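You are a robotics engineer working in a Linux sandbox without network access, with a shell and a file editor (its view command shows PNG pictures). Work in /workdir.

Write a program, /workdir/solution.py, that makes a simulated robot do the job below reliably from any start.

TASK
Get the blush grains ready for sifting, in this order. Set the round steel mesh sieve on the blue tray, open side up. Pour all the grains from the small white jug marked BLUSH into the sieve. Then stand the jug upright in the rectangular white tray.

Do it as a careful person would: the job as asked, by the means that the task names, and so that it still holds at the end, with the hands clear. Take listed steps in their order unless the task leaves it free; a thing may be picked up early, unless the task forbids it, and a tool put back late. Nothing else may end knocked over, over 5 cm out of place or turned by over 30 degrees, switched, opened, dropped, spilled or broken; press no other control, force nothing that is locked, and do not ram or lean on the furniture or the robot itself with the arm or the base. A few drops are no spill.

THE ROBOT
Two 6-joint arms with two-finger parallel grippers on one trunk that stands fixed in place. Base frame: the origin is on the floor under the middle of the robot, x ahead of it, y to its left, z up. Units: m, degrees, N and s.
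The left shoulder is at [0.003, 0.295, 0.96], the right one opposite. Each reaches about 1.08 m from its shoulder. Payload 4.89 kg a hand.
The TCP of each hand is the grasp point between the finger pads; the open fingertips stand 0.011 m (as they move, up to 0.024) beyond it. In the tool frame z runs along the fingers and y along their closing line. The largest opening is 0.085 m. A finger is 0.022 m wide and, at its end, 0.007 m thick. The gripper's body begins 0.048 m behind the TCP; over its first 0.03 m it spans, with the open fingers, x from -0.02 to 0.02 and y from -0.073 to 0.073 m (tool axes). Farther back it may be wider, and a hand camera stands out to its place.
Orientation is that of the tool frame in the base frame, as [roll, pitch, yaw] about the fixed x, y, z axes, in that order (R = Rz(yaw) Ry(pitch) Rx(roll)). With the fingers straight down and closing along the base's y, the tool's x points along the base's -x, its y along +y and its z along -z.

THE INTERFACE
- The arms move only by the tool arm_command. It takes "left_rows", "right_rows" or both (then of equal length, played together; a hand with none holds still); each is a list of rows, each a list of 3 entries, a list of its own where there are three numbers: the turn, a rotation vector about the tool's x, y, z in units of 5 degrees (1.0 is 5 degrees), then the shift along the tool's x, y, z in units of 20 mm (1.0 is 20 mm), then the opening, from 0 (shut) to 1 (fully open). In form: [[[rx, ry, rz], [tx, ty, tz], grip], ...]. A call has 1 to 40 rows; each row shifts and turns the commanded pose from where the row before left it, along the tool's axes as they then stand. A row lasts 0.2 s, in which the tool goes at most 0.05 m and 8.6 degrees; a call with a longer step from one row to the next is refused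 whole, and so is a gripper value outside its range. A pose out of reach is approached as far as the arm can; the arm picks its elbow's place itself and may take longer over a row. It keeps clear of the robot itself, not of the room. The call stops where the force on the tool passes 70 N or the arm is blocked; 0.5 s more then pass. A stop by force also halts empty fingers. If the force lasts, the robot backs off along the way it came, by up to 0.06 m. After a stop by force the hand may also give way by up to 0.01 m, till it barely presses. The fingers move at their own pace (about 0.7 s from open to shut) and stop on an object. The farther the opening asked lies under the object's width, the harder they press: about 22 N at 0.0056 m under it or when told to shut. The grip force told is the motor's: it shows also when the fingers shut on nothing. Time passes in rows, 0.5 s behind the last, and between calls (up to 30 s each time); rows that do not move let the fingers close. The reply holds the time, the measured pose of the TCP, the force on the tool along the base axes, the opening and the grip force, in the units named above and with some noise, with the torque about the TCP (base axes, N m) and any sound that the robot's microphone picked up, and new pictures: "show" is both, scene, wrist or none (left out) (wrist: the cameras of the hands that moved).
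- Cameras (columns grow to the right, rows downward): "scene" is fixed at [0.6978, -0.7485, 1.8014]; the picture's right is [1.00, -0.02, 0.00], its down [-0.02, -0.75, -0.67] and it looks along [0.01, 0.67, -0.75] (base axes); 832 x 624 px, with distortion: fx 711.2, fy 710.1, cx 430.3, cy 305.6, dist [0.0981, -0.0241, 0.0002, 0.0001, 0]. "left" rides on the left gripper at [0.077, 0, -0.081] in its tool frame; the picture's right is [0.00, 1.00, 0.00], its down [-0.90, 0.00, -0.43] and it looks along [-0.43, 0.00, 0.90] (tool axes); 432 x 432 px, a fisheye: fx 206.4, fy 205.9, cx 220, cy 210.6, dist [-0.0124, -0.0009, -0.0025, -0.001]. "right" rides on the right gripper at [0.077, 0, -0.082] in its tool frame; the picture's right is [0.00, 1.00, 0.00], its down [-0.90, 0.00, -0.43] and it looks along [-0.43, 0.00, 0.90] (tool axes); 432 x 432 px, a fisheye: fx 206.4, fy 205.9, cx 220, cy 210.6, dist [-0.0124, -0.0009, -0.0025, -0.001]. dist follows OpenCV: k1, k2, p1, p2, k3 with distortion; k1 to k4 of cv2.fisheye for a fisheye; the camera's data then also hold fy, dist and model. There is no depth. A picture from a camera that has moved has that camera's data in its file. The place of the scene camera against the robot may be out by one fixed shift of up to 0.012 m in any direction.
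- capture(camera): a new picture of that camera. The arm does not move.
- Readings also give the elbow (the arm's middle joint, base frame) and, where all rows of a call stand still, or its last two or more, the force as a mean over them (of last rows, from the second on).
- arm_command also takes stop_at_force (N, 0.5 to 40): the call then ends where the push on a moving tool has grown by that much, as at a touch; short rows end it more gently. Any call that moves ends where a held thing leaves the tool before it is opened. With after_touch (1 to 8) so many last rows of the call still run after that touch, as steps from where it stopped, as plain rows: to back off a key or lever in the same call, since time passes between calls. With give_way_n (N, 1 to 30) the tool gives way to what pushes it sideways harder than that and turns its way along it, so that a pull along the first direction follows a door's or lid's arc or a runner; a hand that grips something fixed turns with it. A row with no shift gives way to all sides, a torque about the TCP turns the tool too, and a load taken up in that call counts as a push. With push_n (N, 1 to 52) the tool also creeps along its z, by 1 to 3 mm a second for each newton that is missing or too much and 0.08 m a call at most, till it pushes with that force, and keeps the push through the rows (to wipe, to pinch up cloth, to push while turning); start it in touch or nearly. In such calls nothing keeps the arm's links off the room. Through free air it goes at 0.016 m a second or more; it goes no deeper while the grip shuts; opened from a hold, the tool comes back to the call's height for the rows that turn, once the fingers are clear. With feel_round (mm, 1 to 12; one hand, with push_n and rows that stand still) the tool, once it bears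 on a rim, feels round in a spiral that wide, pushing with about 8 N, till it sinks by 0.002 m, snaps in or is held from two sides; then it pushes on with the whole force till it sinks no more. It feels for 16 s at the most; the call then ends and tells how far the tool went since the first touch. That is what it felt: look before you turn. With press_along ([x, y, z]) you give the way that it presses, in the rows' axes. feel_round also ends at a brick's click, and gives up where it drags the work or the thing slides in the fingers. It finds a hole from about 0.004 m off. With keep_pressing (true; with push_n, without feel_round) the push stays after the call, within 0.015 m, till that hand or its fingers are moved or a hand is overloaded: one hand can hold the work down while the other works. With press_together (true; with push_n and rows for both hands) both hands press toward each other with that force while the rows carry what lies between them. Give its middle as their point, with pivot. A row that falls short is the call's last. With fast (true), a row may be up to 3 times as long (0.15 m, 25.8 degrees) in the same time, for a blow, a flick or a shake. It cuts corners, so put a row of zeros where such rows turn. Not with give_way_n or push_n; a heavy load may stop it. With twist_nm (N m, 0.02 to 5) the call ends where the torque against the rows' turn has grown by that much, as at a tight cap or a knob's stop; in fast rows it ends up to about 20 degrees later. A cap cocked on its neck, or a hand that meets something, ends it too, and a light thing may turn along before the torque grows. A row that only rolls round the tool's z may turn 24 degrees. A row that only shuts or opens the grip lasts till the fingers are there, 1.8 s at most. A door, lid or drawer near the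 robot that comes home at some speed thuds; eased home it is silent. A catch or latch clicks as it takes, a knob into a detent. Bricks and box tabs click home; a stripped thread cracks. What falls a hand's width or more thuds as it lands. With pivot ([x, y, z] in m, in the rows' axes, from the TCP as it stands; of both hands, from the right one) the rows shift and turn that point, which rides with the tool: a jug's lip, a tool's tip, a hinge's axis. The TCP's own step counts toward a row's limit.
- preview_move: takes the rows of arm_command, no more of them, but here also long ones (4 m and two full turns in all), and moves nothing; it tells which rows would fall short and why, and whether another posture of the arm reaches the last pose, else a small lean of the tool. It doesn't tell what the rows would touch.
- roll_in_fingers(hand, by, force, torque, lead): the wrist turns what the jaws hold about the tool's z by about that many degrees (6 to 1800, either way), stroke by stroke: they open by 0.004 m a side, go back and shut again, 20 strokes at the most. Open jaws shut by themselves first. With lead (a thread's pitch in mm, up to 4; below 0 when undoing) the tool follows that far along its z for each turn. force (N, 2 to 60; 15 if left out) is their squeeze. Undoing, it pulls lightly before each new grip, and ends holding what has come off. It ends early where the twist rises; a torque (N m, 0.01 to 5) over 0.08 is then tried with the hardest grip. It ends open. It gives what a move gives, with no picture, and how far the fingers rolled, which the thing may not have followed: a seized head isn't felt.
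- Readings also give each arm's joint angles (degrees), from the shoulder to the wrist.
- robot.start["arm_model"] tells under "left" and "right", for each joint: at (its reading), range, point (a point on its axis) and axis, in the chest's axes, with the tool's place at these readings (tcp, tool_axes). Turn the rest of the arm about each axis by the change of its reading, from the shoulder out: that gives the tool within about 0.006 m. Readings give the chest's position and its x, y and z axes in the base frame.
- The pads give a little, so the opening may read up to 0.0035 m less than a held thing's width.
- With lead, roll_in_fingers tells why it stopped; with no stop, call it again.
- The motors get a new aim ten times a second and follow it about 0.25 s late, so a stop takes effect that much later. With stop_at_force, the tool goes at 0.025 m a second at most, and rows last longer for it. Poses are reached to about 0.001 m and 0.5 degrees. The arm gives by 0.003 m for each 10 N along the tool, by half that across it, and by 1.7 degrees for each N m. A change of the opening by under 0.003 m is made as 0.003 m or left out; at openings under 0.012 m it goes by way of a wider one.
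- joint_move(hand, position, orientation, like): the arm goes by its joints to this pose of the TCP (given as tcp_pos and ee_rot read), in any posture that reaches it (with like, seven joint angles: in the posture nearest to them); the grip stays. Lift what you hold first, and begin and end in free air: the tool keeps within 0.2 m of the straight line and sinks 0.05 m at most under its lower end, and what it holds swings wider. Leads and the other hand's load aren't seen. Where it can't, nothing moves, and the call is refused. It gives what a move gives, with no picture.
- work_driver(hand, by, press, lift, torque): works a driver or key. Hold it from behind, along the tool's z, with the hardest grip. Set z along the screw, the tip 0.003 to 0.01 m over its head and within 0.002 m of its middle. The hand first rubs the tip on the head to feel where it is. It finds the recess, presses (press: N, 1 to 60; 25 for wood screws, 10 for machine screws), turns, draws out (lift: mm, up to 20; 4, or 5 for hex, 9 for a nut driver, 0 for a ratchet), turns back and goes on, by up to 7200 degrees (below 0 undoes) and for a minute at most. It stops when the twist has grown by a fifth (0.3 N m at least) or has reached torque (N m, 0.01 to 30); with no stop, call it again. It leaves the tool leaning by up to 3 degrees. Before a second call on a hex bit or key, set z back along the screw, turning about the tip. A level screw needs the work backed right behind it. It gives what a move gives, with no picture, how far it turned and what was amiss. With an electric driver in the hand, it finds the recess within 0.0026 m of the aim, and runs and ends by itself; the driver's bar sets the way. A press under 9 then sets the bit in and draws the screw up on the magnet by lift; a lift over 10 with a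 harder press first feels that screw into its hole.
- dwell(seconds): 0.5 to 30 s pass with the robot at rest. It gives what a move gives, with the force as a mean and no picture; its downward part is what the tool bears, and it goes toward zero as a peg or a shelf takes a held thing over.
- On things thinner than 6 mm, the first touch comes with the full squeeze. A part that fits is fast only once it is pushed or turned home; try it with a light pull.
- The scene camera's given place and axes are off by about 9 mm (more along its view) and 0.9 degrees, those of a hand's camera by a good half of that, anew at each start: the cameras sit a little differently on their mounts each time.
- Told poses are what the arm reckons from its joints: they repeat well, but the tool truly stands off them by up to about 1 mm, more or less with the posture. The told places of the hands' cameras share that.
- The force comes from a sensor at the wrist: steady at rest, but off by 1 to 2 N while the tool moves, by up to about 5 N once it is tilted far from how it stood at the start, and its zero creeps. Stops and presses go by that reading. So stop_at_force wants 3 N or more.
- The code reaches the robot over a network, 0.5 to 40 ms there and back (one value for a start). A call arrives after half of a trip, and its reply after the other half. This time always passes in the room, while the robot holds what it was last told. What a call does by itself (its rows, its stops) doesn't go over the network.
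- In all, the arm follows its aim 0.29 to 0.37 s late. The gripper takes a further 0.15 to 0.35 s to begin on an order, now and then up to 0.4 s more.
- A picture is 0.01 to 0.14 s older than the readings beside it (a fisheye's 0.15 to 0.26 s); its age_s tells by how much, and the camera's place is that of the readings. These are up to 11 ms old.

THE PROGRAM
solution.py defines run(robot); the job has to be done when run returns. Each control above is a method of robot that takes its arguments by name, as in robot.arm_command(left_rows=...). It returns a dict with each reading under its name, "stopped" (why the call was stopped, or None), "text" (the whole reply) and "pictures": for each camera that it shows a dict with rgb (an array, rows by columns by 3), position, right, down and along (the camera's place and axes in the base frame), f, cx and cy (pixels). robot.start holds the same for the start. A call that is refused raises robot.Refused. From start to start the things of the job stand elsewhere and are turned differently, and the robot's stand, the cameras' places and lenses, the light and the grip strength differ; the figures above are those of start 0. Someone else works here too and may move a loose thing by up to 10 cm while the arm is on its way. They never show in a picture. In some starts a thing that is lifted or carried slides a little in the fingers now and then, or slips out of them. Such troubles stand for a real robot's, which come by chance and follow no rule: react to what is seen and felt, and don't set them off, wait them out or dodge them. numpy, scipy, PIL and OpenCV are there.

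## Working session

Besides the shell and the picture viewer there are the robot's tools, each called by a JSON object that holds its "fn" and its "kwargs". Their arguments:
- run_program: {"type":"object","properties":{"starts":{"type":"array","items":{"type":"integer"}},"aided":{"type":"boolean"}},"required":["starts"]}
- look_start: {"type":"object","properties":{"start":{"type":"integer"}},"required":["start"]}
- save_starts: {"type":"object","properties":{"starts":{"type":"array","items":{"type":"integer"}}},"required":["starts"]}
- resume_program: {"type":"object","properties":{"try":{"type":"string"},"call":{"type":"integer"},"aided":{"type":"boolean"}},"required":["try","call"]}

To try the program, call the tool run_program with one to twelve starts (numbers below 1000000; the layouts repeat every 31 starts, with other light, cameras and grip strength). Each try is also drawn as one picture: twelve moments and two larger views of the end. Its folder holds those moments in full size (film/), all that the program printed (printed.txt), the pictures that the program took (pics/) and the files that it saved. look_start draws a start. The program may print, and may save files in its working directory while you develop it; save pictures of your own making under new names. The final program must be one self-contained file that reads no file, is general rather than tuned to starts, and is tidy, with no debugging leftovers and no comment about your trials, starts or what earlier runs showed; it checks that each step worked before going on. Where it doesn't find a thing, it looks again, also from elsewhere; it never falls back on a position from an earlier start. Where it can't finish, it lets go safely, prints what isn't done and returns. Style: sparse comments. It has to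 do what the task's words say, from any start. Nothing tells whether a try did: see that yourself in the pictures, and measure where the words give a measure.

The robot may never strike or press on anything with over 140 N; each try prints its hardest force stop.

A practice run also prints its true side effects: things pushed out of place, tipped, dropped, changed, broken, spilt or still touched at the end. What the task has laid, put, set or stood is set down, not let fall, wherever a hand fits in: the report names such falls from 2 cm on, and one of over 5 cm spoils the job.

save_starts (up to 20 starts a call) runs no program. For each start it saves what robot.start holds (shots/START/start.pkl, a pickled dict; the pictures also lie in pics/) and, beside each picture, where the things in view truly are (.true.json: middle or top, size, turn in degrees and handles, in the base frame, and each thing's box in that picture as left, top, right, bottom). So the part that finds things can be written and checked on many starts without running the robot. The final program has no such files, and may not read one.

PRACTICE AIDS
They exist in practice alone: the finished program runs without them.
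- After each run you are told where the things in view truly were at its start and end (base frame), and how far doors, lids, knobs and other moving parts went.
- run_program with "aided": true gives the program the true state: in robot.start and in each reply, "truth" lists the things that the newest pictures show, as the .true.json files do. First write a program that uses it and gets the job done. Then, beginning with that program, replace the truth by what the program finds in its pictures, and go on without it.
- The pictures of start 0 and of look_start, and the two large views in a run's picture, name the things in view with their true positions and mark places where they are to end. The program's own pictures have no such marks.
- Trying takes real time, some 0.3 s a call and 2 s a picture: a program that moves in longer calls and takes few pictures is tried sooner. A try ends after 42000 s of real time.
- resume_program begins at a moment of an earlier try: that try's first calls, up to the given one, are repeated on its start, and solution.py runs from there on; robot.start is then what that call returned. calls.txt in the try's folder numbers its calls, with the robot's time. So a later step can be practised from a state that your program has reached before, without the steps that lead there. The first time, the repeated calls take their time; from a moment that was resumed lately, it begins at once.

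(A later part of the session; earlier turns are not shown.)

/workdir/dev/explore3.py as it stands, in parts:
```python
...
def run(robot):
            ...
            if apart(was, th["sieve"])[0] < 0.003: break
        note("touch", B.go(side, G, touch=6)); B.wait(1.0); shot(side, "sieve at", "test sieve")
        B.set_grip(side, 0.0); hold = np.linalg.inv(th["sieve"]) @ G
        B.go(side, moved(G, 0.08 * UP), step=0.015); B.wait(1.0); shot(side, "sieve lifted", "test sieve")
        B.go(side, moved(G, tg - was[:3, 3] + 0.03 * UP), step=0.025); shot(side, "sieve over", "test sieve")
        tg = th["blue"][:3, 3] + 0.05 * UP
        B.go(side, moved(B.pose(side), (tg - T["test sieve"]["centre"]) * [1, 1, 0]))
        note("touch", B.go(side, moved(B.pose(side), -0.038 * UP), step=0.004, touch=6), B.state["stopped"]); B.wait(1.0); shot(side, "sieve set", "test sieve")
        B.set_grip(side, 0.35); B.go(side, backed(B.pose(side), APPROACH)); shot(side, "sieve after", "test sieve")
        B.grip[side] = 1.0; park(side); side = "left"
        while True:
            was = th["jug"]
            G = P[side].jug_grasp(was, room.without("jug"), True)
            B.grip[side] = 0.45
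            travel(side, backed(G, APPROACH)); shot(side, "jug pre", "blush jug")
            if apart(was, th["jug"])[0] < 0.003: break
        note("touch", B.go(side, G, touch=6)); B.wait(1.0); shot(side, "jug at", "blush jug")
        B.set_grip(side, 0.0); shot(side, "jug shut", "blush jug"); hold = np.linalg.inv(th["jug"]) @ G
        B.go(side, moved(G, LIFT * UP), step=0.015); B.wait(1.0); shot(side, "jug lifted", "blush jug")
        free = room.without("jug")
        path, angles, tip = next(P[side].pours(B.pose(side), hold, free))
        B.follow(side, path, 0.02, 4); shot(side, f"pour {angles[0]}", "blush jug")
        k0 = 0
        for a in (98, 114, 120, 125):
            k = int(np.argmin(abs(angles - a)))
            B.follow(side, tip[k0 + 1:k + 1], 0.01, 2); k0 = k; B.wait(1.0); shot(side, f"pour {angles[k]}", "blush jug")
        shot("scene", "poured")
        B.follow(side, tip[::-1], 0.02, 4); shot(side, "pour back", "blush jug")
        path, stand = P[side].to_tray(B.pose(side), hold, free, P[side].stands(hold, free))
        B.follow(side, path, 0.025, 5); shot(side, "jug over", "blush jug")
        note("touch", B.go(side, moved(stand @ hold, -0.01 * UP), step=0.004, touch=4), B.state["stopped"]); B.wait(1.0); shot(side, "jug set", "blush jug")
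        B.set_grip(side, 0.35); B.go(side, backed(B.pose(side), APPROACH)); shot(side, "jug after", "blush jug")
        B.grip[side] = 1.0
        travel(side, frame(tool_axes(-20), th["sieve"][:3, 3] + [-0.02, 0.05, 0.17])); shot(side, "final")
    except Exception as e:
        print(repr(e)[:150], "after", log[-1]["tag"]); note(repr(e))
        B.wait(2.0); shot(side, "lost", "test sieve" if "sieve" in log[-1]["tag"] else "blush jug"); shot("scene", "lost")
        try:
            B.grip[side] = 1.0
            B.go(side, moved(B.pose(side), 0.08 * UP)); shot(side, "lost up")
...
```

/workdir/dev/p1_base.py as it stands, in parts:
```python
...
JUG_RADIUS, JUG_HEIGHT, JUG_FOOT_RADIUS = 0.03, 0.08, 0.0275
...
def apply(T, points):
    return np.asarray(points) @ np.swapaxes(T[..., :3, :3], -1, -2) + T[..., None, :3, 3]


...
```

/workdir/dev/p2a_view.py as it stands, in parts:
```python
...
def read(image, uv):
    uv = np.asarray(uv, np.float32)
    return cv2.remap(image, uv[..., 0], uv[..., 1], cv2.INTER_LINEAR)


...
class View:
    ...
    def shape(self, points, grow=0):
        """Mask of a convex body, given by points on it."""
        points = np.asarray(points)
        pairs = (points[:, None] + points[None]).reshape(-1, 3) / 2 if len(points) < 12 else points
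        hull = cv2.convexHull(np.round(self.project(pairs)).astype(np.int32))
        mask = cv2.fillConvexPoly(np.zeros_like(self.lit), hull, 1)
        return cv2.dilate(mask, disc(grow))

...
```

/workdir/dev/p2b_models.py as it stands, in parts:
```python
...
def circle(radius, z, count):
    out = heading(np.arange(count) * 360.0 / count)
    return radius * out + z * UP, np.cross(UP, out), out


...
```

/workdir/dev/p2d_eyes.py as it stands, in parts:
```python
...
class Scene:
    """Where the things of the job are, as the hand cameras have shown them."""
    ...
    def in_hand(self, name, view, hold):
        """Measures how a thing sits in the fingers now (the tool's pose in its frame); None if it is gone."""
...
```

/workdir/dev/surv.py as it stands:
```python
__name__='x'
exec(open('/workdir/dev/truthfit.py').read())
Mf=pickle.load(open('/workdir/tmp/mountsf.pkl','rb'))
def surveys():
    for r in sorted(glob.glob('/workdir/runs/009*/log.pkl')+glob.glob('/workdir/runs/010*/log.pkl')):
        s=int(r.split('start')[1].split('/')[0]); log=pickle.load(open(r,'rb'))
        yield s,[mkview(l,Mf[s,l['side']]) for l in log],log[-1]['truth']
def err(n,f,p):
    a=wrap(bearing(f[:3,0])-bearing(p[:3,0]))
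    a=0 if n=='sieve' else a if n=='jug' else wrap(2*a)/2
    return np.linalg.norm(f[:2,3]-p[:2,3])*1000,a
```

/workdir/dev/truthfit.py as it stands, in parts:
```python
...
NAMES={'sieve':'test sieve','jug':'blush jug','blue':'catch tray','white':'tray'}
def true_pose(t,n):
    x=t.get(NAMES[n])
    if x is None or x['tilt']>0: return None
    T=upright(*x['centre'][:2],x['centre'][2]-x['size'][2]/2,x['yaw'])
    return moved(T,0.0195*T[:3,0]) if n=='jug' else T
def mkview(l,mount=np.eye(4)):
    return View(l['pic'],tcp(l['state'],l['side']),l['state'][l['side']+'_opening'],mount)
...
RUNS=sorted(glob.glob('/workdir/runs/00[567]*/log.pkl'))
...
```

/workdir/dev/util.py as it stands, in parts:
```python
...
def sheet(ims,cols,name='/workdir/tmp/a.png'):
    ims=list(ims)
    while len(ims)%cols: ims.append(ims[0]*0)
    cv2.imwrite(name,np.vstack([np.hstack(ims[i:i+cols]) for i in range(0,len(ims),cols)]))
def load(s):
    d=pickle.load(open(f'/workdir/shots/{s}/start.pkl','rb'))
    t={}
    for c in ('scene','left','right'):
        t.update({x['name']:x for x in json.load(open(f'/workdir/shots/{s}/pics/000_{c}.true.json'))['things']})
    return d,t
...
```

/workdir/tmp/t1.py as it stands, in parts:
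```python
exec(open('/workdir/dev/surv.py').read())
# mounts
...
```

View /workdir/tmp/a.png

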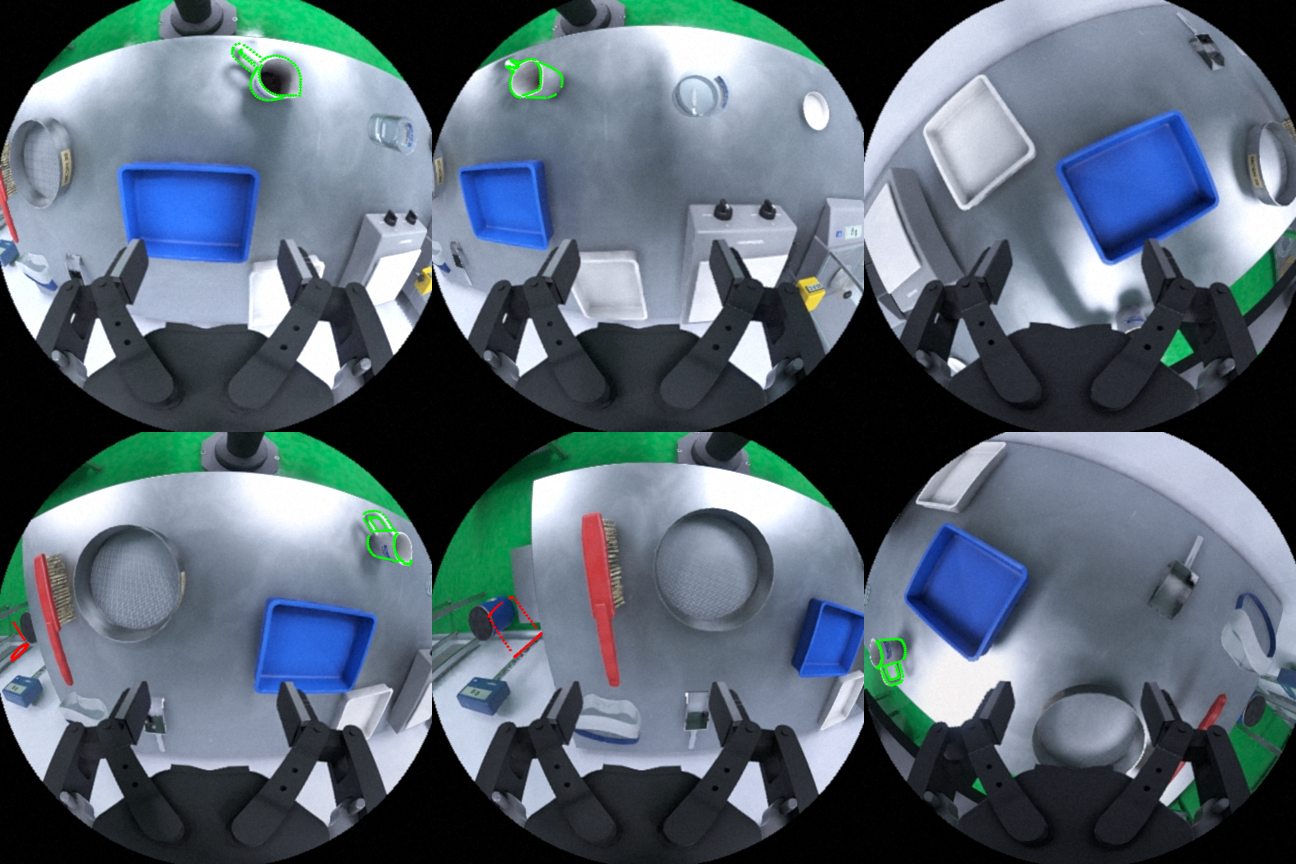

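```bash
cd /workdir && cat > tmp/t4.py <<'EOF'
exec(open('/workdir/dev/surv.py').read())
ims=[]
for r in ('007_start11','007_start3','007_start14'):
    log=pickle.load(open(f'/workdir/runs/{r}/log.pkl','rb'))
    L=[l for l in log if l['side']=='left']
    tags=[l['tag'] for l in L]
    pick=[tags.index('jug lifted'),tags.index('jug lifted')+2,tags.index('pour 125.0'),tags.index('pour back'),tags.index('final')]
    for k in pick:
        im=np.ascontiguousarray(L[k]['pic']['rgb'][:,:,::-1]); im=cv2.resize(im,(340,340),interpolation=cv2.INTER_AREA)
        cv2.putText(im,L[k]['tag'],(4,16),0,0.5,(0,255,255),1); ims.append(im)
sheet(ims,5)
EOF
python3 tmp/t4.py
```

```text
(no output)
```

View /workdir/tmp/a.png

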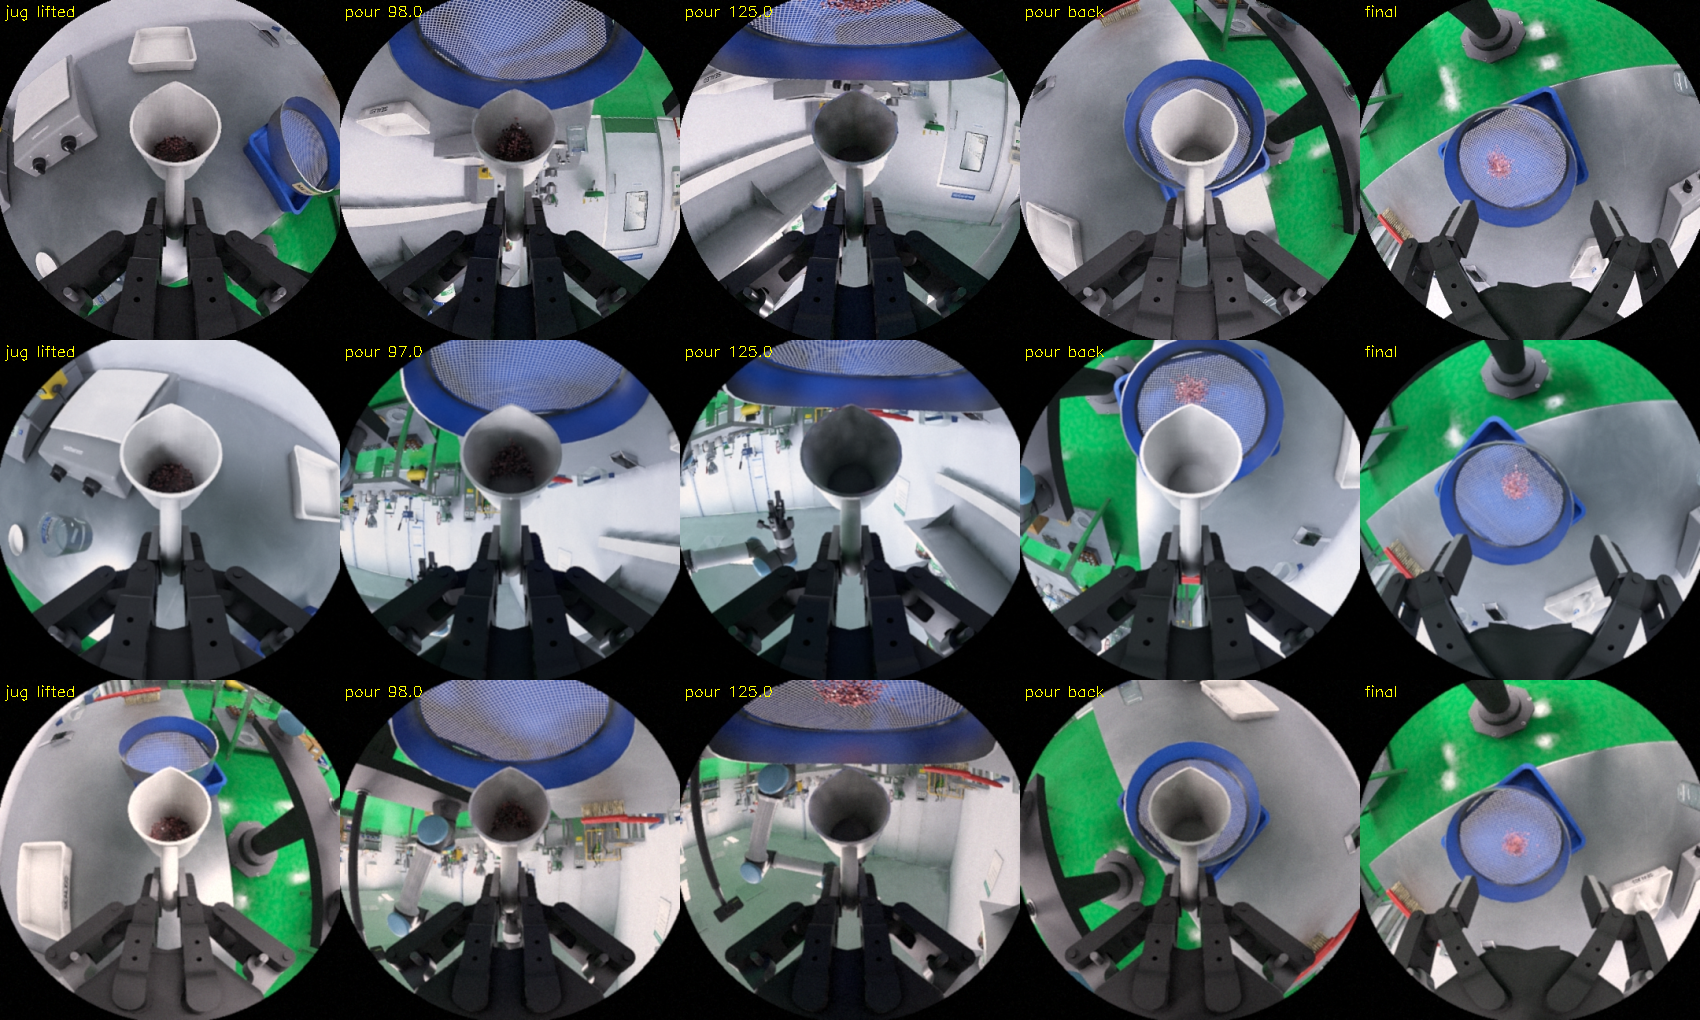

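```bash
cd /workdir && cat > tmp/t5.py <<'EOF'
exec(open('/workdir/dev/surv.py').read())
def red_share(view, rim, th):
    inside = (view.shape(rim) & view.open) > 0
    r, g, b = np.moveaxis(cv2.GaussianBlur(view.rgb, (0, 0), 1.0)[inside], -1, 0)
    red = (r - g) / (r + g + 20)
    return [round(float((red > np.percentile(red, 30) + t).mean()),3) for t in th]
for r in RUNS:
    log=pickle.load(open(r,'rb')); s=int(r.split('start')[1].split('/')[0])
    tags=[l['tag'] for l in log]
    if 'final' not in tags: continue
    sc=Scene(); l=log[tags.index('jug shut')]; v=mkview(l,Mf[s,'left']); J=true_pose(log[tags.index('jug at')]['truth'],'jug')
    hold=np.linalg.inv(J)@v.tool
    out=[]
    for l in log[tags.index('jug lifted'):]:
        if l['side']!='left' or l['tag'] in('jug after','final','jug set'): continue
        v=mkview(l,Mf[s,'left']); h=sc.in_hand('jug',v,hold)
        if h is None: out.append((l['tag'],None)); continue
        hold=h
        if l['tag'] in ('jug lifted','pour 125.0','pour back','jug over'):
            out.append((l['tag'][-6:],red_share(v,apply(sc.things['jug'],circle(0.023,JUG_HEIGHT,24)[0]),(0.03,0.05,0.08))))
    for tag,side in (('sieve after','right'),('final','left')):
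        l=log[tags.index(tag)]; v=mkview(l,Mf[s,side]); S=true_pose(l['truth'],'sieve')
        out.append((tag[-5:],red_share(v,apply(S,circle(0.085,0.004,24)[0]),(0.05,0.08,0.12))))
    print(s,*out)
EOF
python3 tmp/t5.py
```

```text
1 ('lifted', [0.187, 0.148, 0.108]) (' 125.0', [0.451, 0.148, 0.0]) ('r back', [0.0, 0.0, 0.0]) ('g over', [0.0, 0.0, 0.0]) ('after', [0.0, 0.0, 0.0]) ('final', [0.134, 0.112, 0.087])
4 ('lifted', [0.235, 0.143, 0.084]) (' 125.0', [0.398, 0.044, 0.0]) ('r back', [0.0, 0.0, 0.0]) ('g over', [0.0, 0.0, 0.0]) ('after', [0.085, 0.0, 0.0]) ('final', [0.092, 0.079, 0.057])
0 ('lifted', [0.174, 0.156, 0.127]) (' 125.0', [0.136, 0.0, 0.0]) ('r back', [0.0, 0.0, 0.0]) ('g over', [0.0, 0.0, 0.0]) ('after', [0.057, 0.0, 0.0]) ('final', [0.115, 0.097, 0.076])
11 ('lifted', [0.193, 0.174, 0.135]) (' 125.0', [0.076, 0.003, 0.0]) ('r back', [0.0, 0.0, 0.0]) ('g over', [0.0, 0.0, 0.0]) ('after', [0.075, 0.0, 0.0]) ('final', [0.081, 0.066, 0.05])
13 ('lifted', [0.173, 0.133, 0.09]) (' 125.0', [0.028, 0.0, 0.0]) ('r back', [0.0, 0.0, 0.0]) ('g over', [0.0, 0.0, 0.0]) ('after', [0.001, 0.0, 0.0]) ('final', [0.071, 0.059, 0.044])
14 ('lifted', [0.221, 0.198, 0.166]) (' 125.0', [0.007, 0.0, 0.0]) ('r back', [0.001, 0.0, 0.0]) ('g over', [0.0, 0.0, 0.0]) ('after', [0.02, 0.0, 0.0]) ('final', [0.086, 0.069, 0.051])
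3 ('lifted', [0.181, 0.158, 0.118]) (' 125.0', [0.279, 0.002, 0.0]) ('r back', [0.0, 0.0, 0.0]) ('g over', [0.0, 0.0, 0.0]) ('after', [0.031, 0.0, 0.0]) ('final', [0.126, 0.091, 0.073])
9 ('lifted', [0.227, 0.193, 0.122]) (' 125.0', [0.225, 0.018, 0.0]) ('r back', [0.0, 0.0, 0.0]) ('g over', [0.0, 0.0, 0.0]) ('after', [0.047, 0.0, 0.0]) ('final', [0.096, 0.079, 0.058])
```

```bash
cd /workdir && cat > tmp/t6.py <<'EOF'
exec(open('/workdir/dev/surv.py').read())
for r in RUNS:
    log=pickle.load(open(r,'rb'))
    print(r.split('/')[3],[(l['tag'][-6:],l['state'][l['side']+'_opening'],l['state'][l['side']+'_force'][2]) for l in log if l['side']!='scene' and l['tag'] in('sieve at','sieve lifted','sieve over','jug shut','jug lifted','jug over','lost')])
    for l in log:
        if l['tag']=='lost' and l['side']!='scene':
            print('    ',l['state']['stopped'],{k:(l['truth'][NAMES[k]]['centre'],l['truth'][NAMES[k]]['tilt']) for k in ('sieve','jug')}, l['state'][l['side']+'_tcp_pos'])
m=pickle.load(open('/workdir/tmp/maps.pkl','rb')); print({k:round(v[1],3) for k,v in m.items()})
EOF
python3 tmp/t6.py; grep -h "touch True\|Trouble" runs/007*/trace.txt | cut -c1-220 | sort | uniq -c | sort -rn | head -12; ls runs/007_start17
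```

```text
005_start5 [('eve at', 0.0385, 1.0), ('lifted', 0.0029, -2.4), ('e over', 0.0029, -2.5)]
006_start0 [('eve at', 0.038, 0.3), ('lifted', 0.0028, -3.9)]
006_start1 [('eve at', 0.0384, 0.6), ('lifted', 0.0036, -3.7), ('e over', 0.0036, -3.7), ('g shut', 0.0115, -0.6), ('lifted', 0.0115, -2.4), ('g over', 0.0115, 0.4)]
006_start4 [('eve at', 0.0387, 0.1), ('lifted', 0.0029, -3.5), ('e over', 0.0029, -4.0), ('g shut', 0.0117, 1.9), ('lifted', 0.0117, -0.2), ('g over', 0.0117, -2.3)]
007_start0 [('eve at', 0.038, 0.2), ('lifted', 0.0028, -3.0), ('e over', 0.0028, -2.2), ('g shut', 0.0115, 0.2), ('lifted', 0.0115, -2.7), ('g over', 0.0115, -0.9)]
007_start10 [('eve at', 0.0384, 0.4), ('lifted', 0.0027, -4.2), ('e over', 0.0027, -3.5), ('g shut', 0.0118, -0.9), ('lost', 0.0, -1.2)]
     None {'sieve': ([0.673, 0.039, 0.955], 0), 'jug': ([0.719, 0.315, 0.902], 88)} [0.6698, 0.2497, 1.0583]
007_start11 [('eve at', 0.0379, 0.3), ('lifted', 0.0055, -4.2), ('e over', 0.0055, -3.1), ('g shut', 0.0115, 1.7), ('lifted', 0.0115, -0.3), ('g over', 0.0115, 0.2)]
007_start13 [('eve at', 0.0389, 0.6), ('lifted', 0.0051, -4.0), ('e over', 0.0051, -3.5), ('g shut', 0.0116, 1.6), ('lifted', 0.0116, -1.0), ('g over', 0.0116, -1.0)]
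007_start14 [('eve at', 0.038, 0.3), ('lifted', 0.0027, -3.7), ('e over', 0.0027, -3.7), ('g shut', 0.0116, -1.2), ('lifted', 0.0116, -3.2), ('g over', 0.0116, 0.6)]
007_start15 [('eve at', 0.0387, 0.3), ('lost', 0.0, 0.1)]
     None {'sieve': ([0.615, -0.266, 0.905], 0), 'jug': ([0.67, 0.284, 0.92], 0)} [0.5651, -0.3419, 0.972]
007_start16 [('eve at', 0.0383, -0.8), ('lost', 0.0, -0.8)]
     None {'sieve': ([0.57, -0.304, 0.905], 0), 'jug': ([0.544, 0.13, 0.92], 0)} [0.4778, -0.3248, 0.995]
007_start17 [('eve at', 0.0384, 0.7), ('lifted', 0.0027, -3.4), ('e over', 0.0027, -3.7), ('g shut', 0.0117, -1.2), ('lifted', 0.0117, -2.5), ('lost', 0.0, -1.3)]
     None {'sieve': ([0.602, -0.009, 0.955], 0), 'jug': ([0.612, 0.19, 0.902], 88)} [0.552, 0.2116, 1.0674]
007_start3 [('eve at', 0.0384, 0.6), ('lifted', 0.006, -3.7), ('e over', 0.006, -3.6), ('g shut', 0.0116, -1.4), ('lifted', 0.0116, -2.8), ('g over', 0.0116, -2.5)]
007_start7 [('eve at', 0.0384, 0.2), ('lost', 0.0, -0.3)]
     None {'sieve': ([0.728, -0.219, 0.905], 0), 'jug': ([0.662, 0.412, 0.92], 0)} [0.6359, -0.2355, 0.996]
007_start8 [('eve at', 0.0389, 0.7), ('lost', 0.0, -0.3)]
     None {'sieve': ([0.689, -0.243, 0.905], 0), 'jug': ([0.617, 0.397, 0.92], 0)} [0.6012, -0.2735, 0.9901]
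007_start9 [('eve at', 0.0381, -0.2), ('lifted', 0.0059, -4.1), ('e over', 0.0059, -3.6), ('g shut', 0.0115, 1.2), ('lifted', 0.0115, -0.7), ('g over', 0.0115, 0.2)]
{2: np.float64(0.513), 6: np.float64(0.561), 12: np.float64(0.519), 18: np.float64(0.516), 19: np.float64(0.516), 20: np.float64(0.519), 21: np.float64(0.522), 22: np.float64(0.519), 23: np.float64(0.519), 24: np.float64(0.519), 28: np.float64(0.519), 29: np.float64(0.519), 5: np.float64(0.567), 7: np.float64(0.519)}
      5 touch True stopped in row 12 (right hand): the force on the tool changed by as much as was asked; the commanded pose now lies on the row's line, as far along as the tool got
      3 touch True stopped in row 17 (left hand): the force on the tool changed by as much as was asked; the commanded pose now lies on the row's line, as far along as the tool got
      3 touch True stopped in row 11 (right hand): the force on the tool changed by as much as was asked; the commanded pose now lies on the row's line, as far along as the tool got
      2 touch True stopped in row 16 (left hand): the force on the tool changed by as much as was asked; the commanded pose now lies on the row's line, as far along as the tool got
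      2 Trouble('the right arm stopped: stopped in row 8 (right hand): the held thing left the tool; the commanded pose is now the measured one')
      1 touch True stopped in row 12 (left hand): the force on the tool changed by as much as was asked; the commanded pose now lies on the row's line, as far along as the tool got
      1 touch True
      1 Trouble('the right arm stopped: stopped in row 7 (right hand): the held thing left the tool; the commanded pose is now the measured one')
      1 Trouble('the right arm stopped: stopped in row 3 (right hand): the held thing left the tool; the commanded pose is now the measured one')
      1 Trouble('the left arm stopped: stopped in row 7 (left hand): the held thing left the tool; the commanded pose is now the measured one')
      1 Trouble('the left arm stopped: stopped in row 10 (left hand): the held thing left the tool; the commanded pose is now the measured one')
calls.txt
film
film.png
log.pkl
pics
printed.txt
solution.py
trace.txt
```

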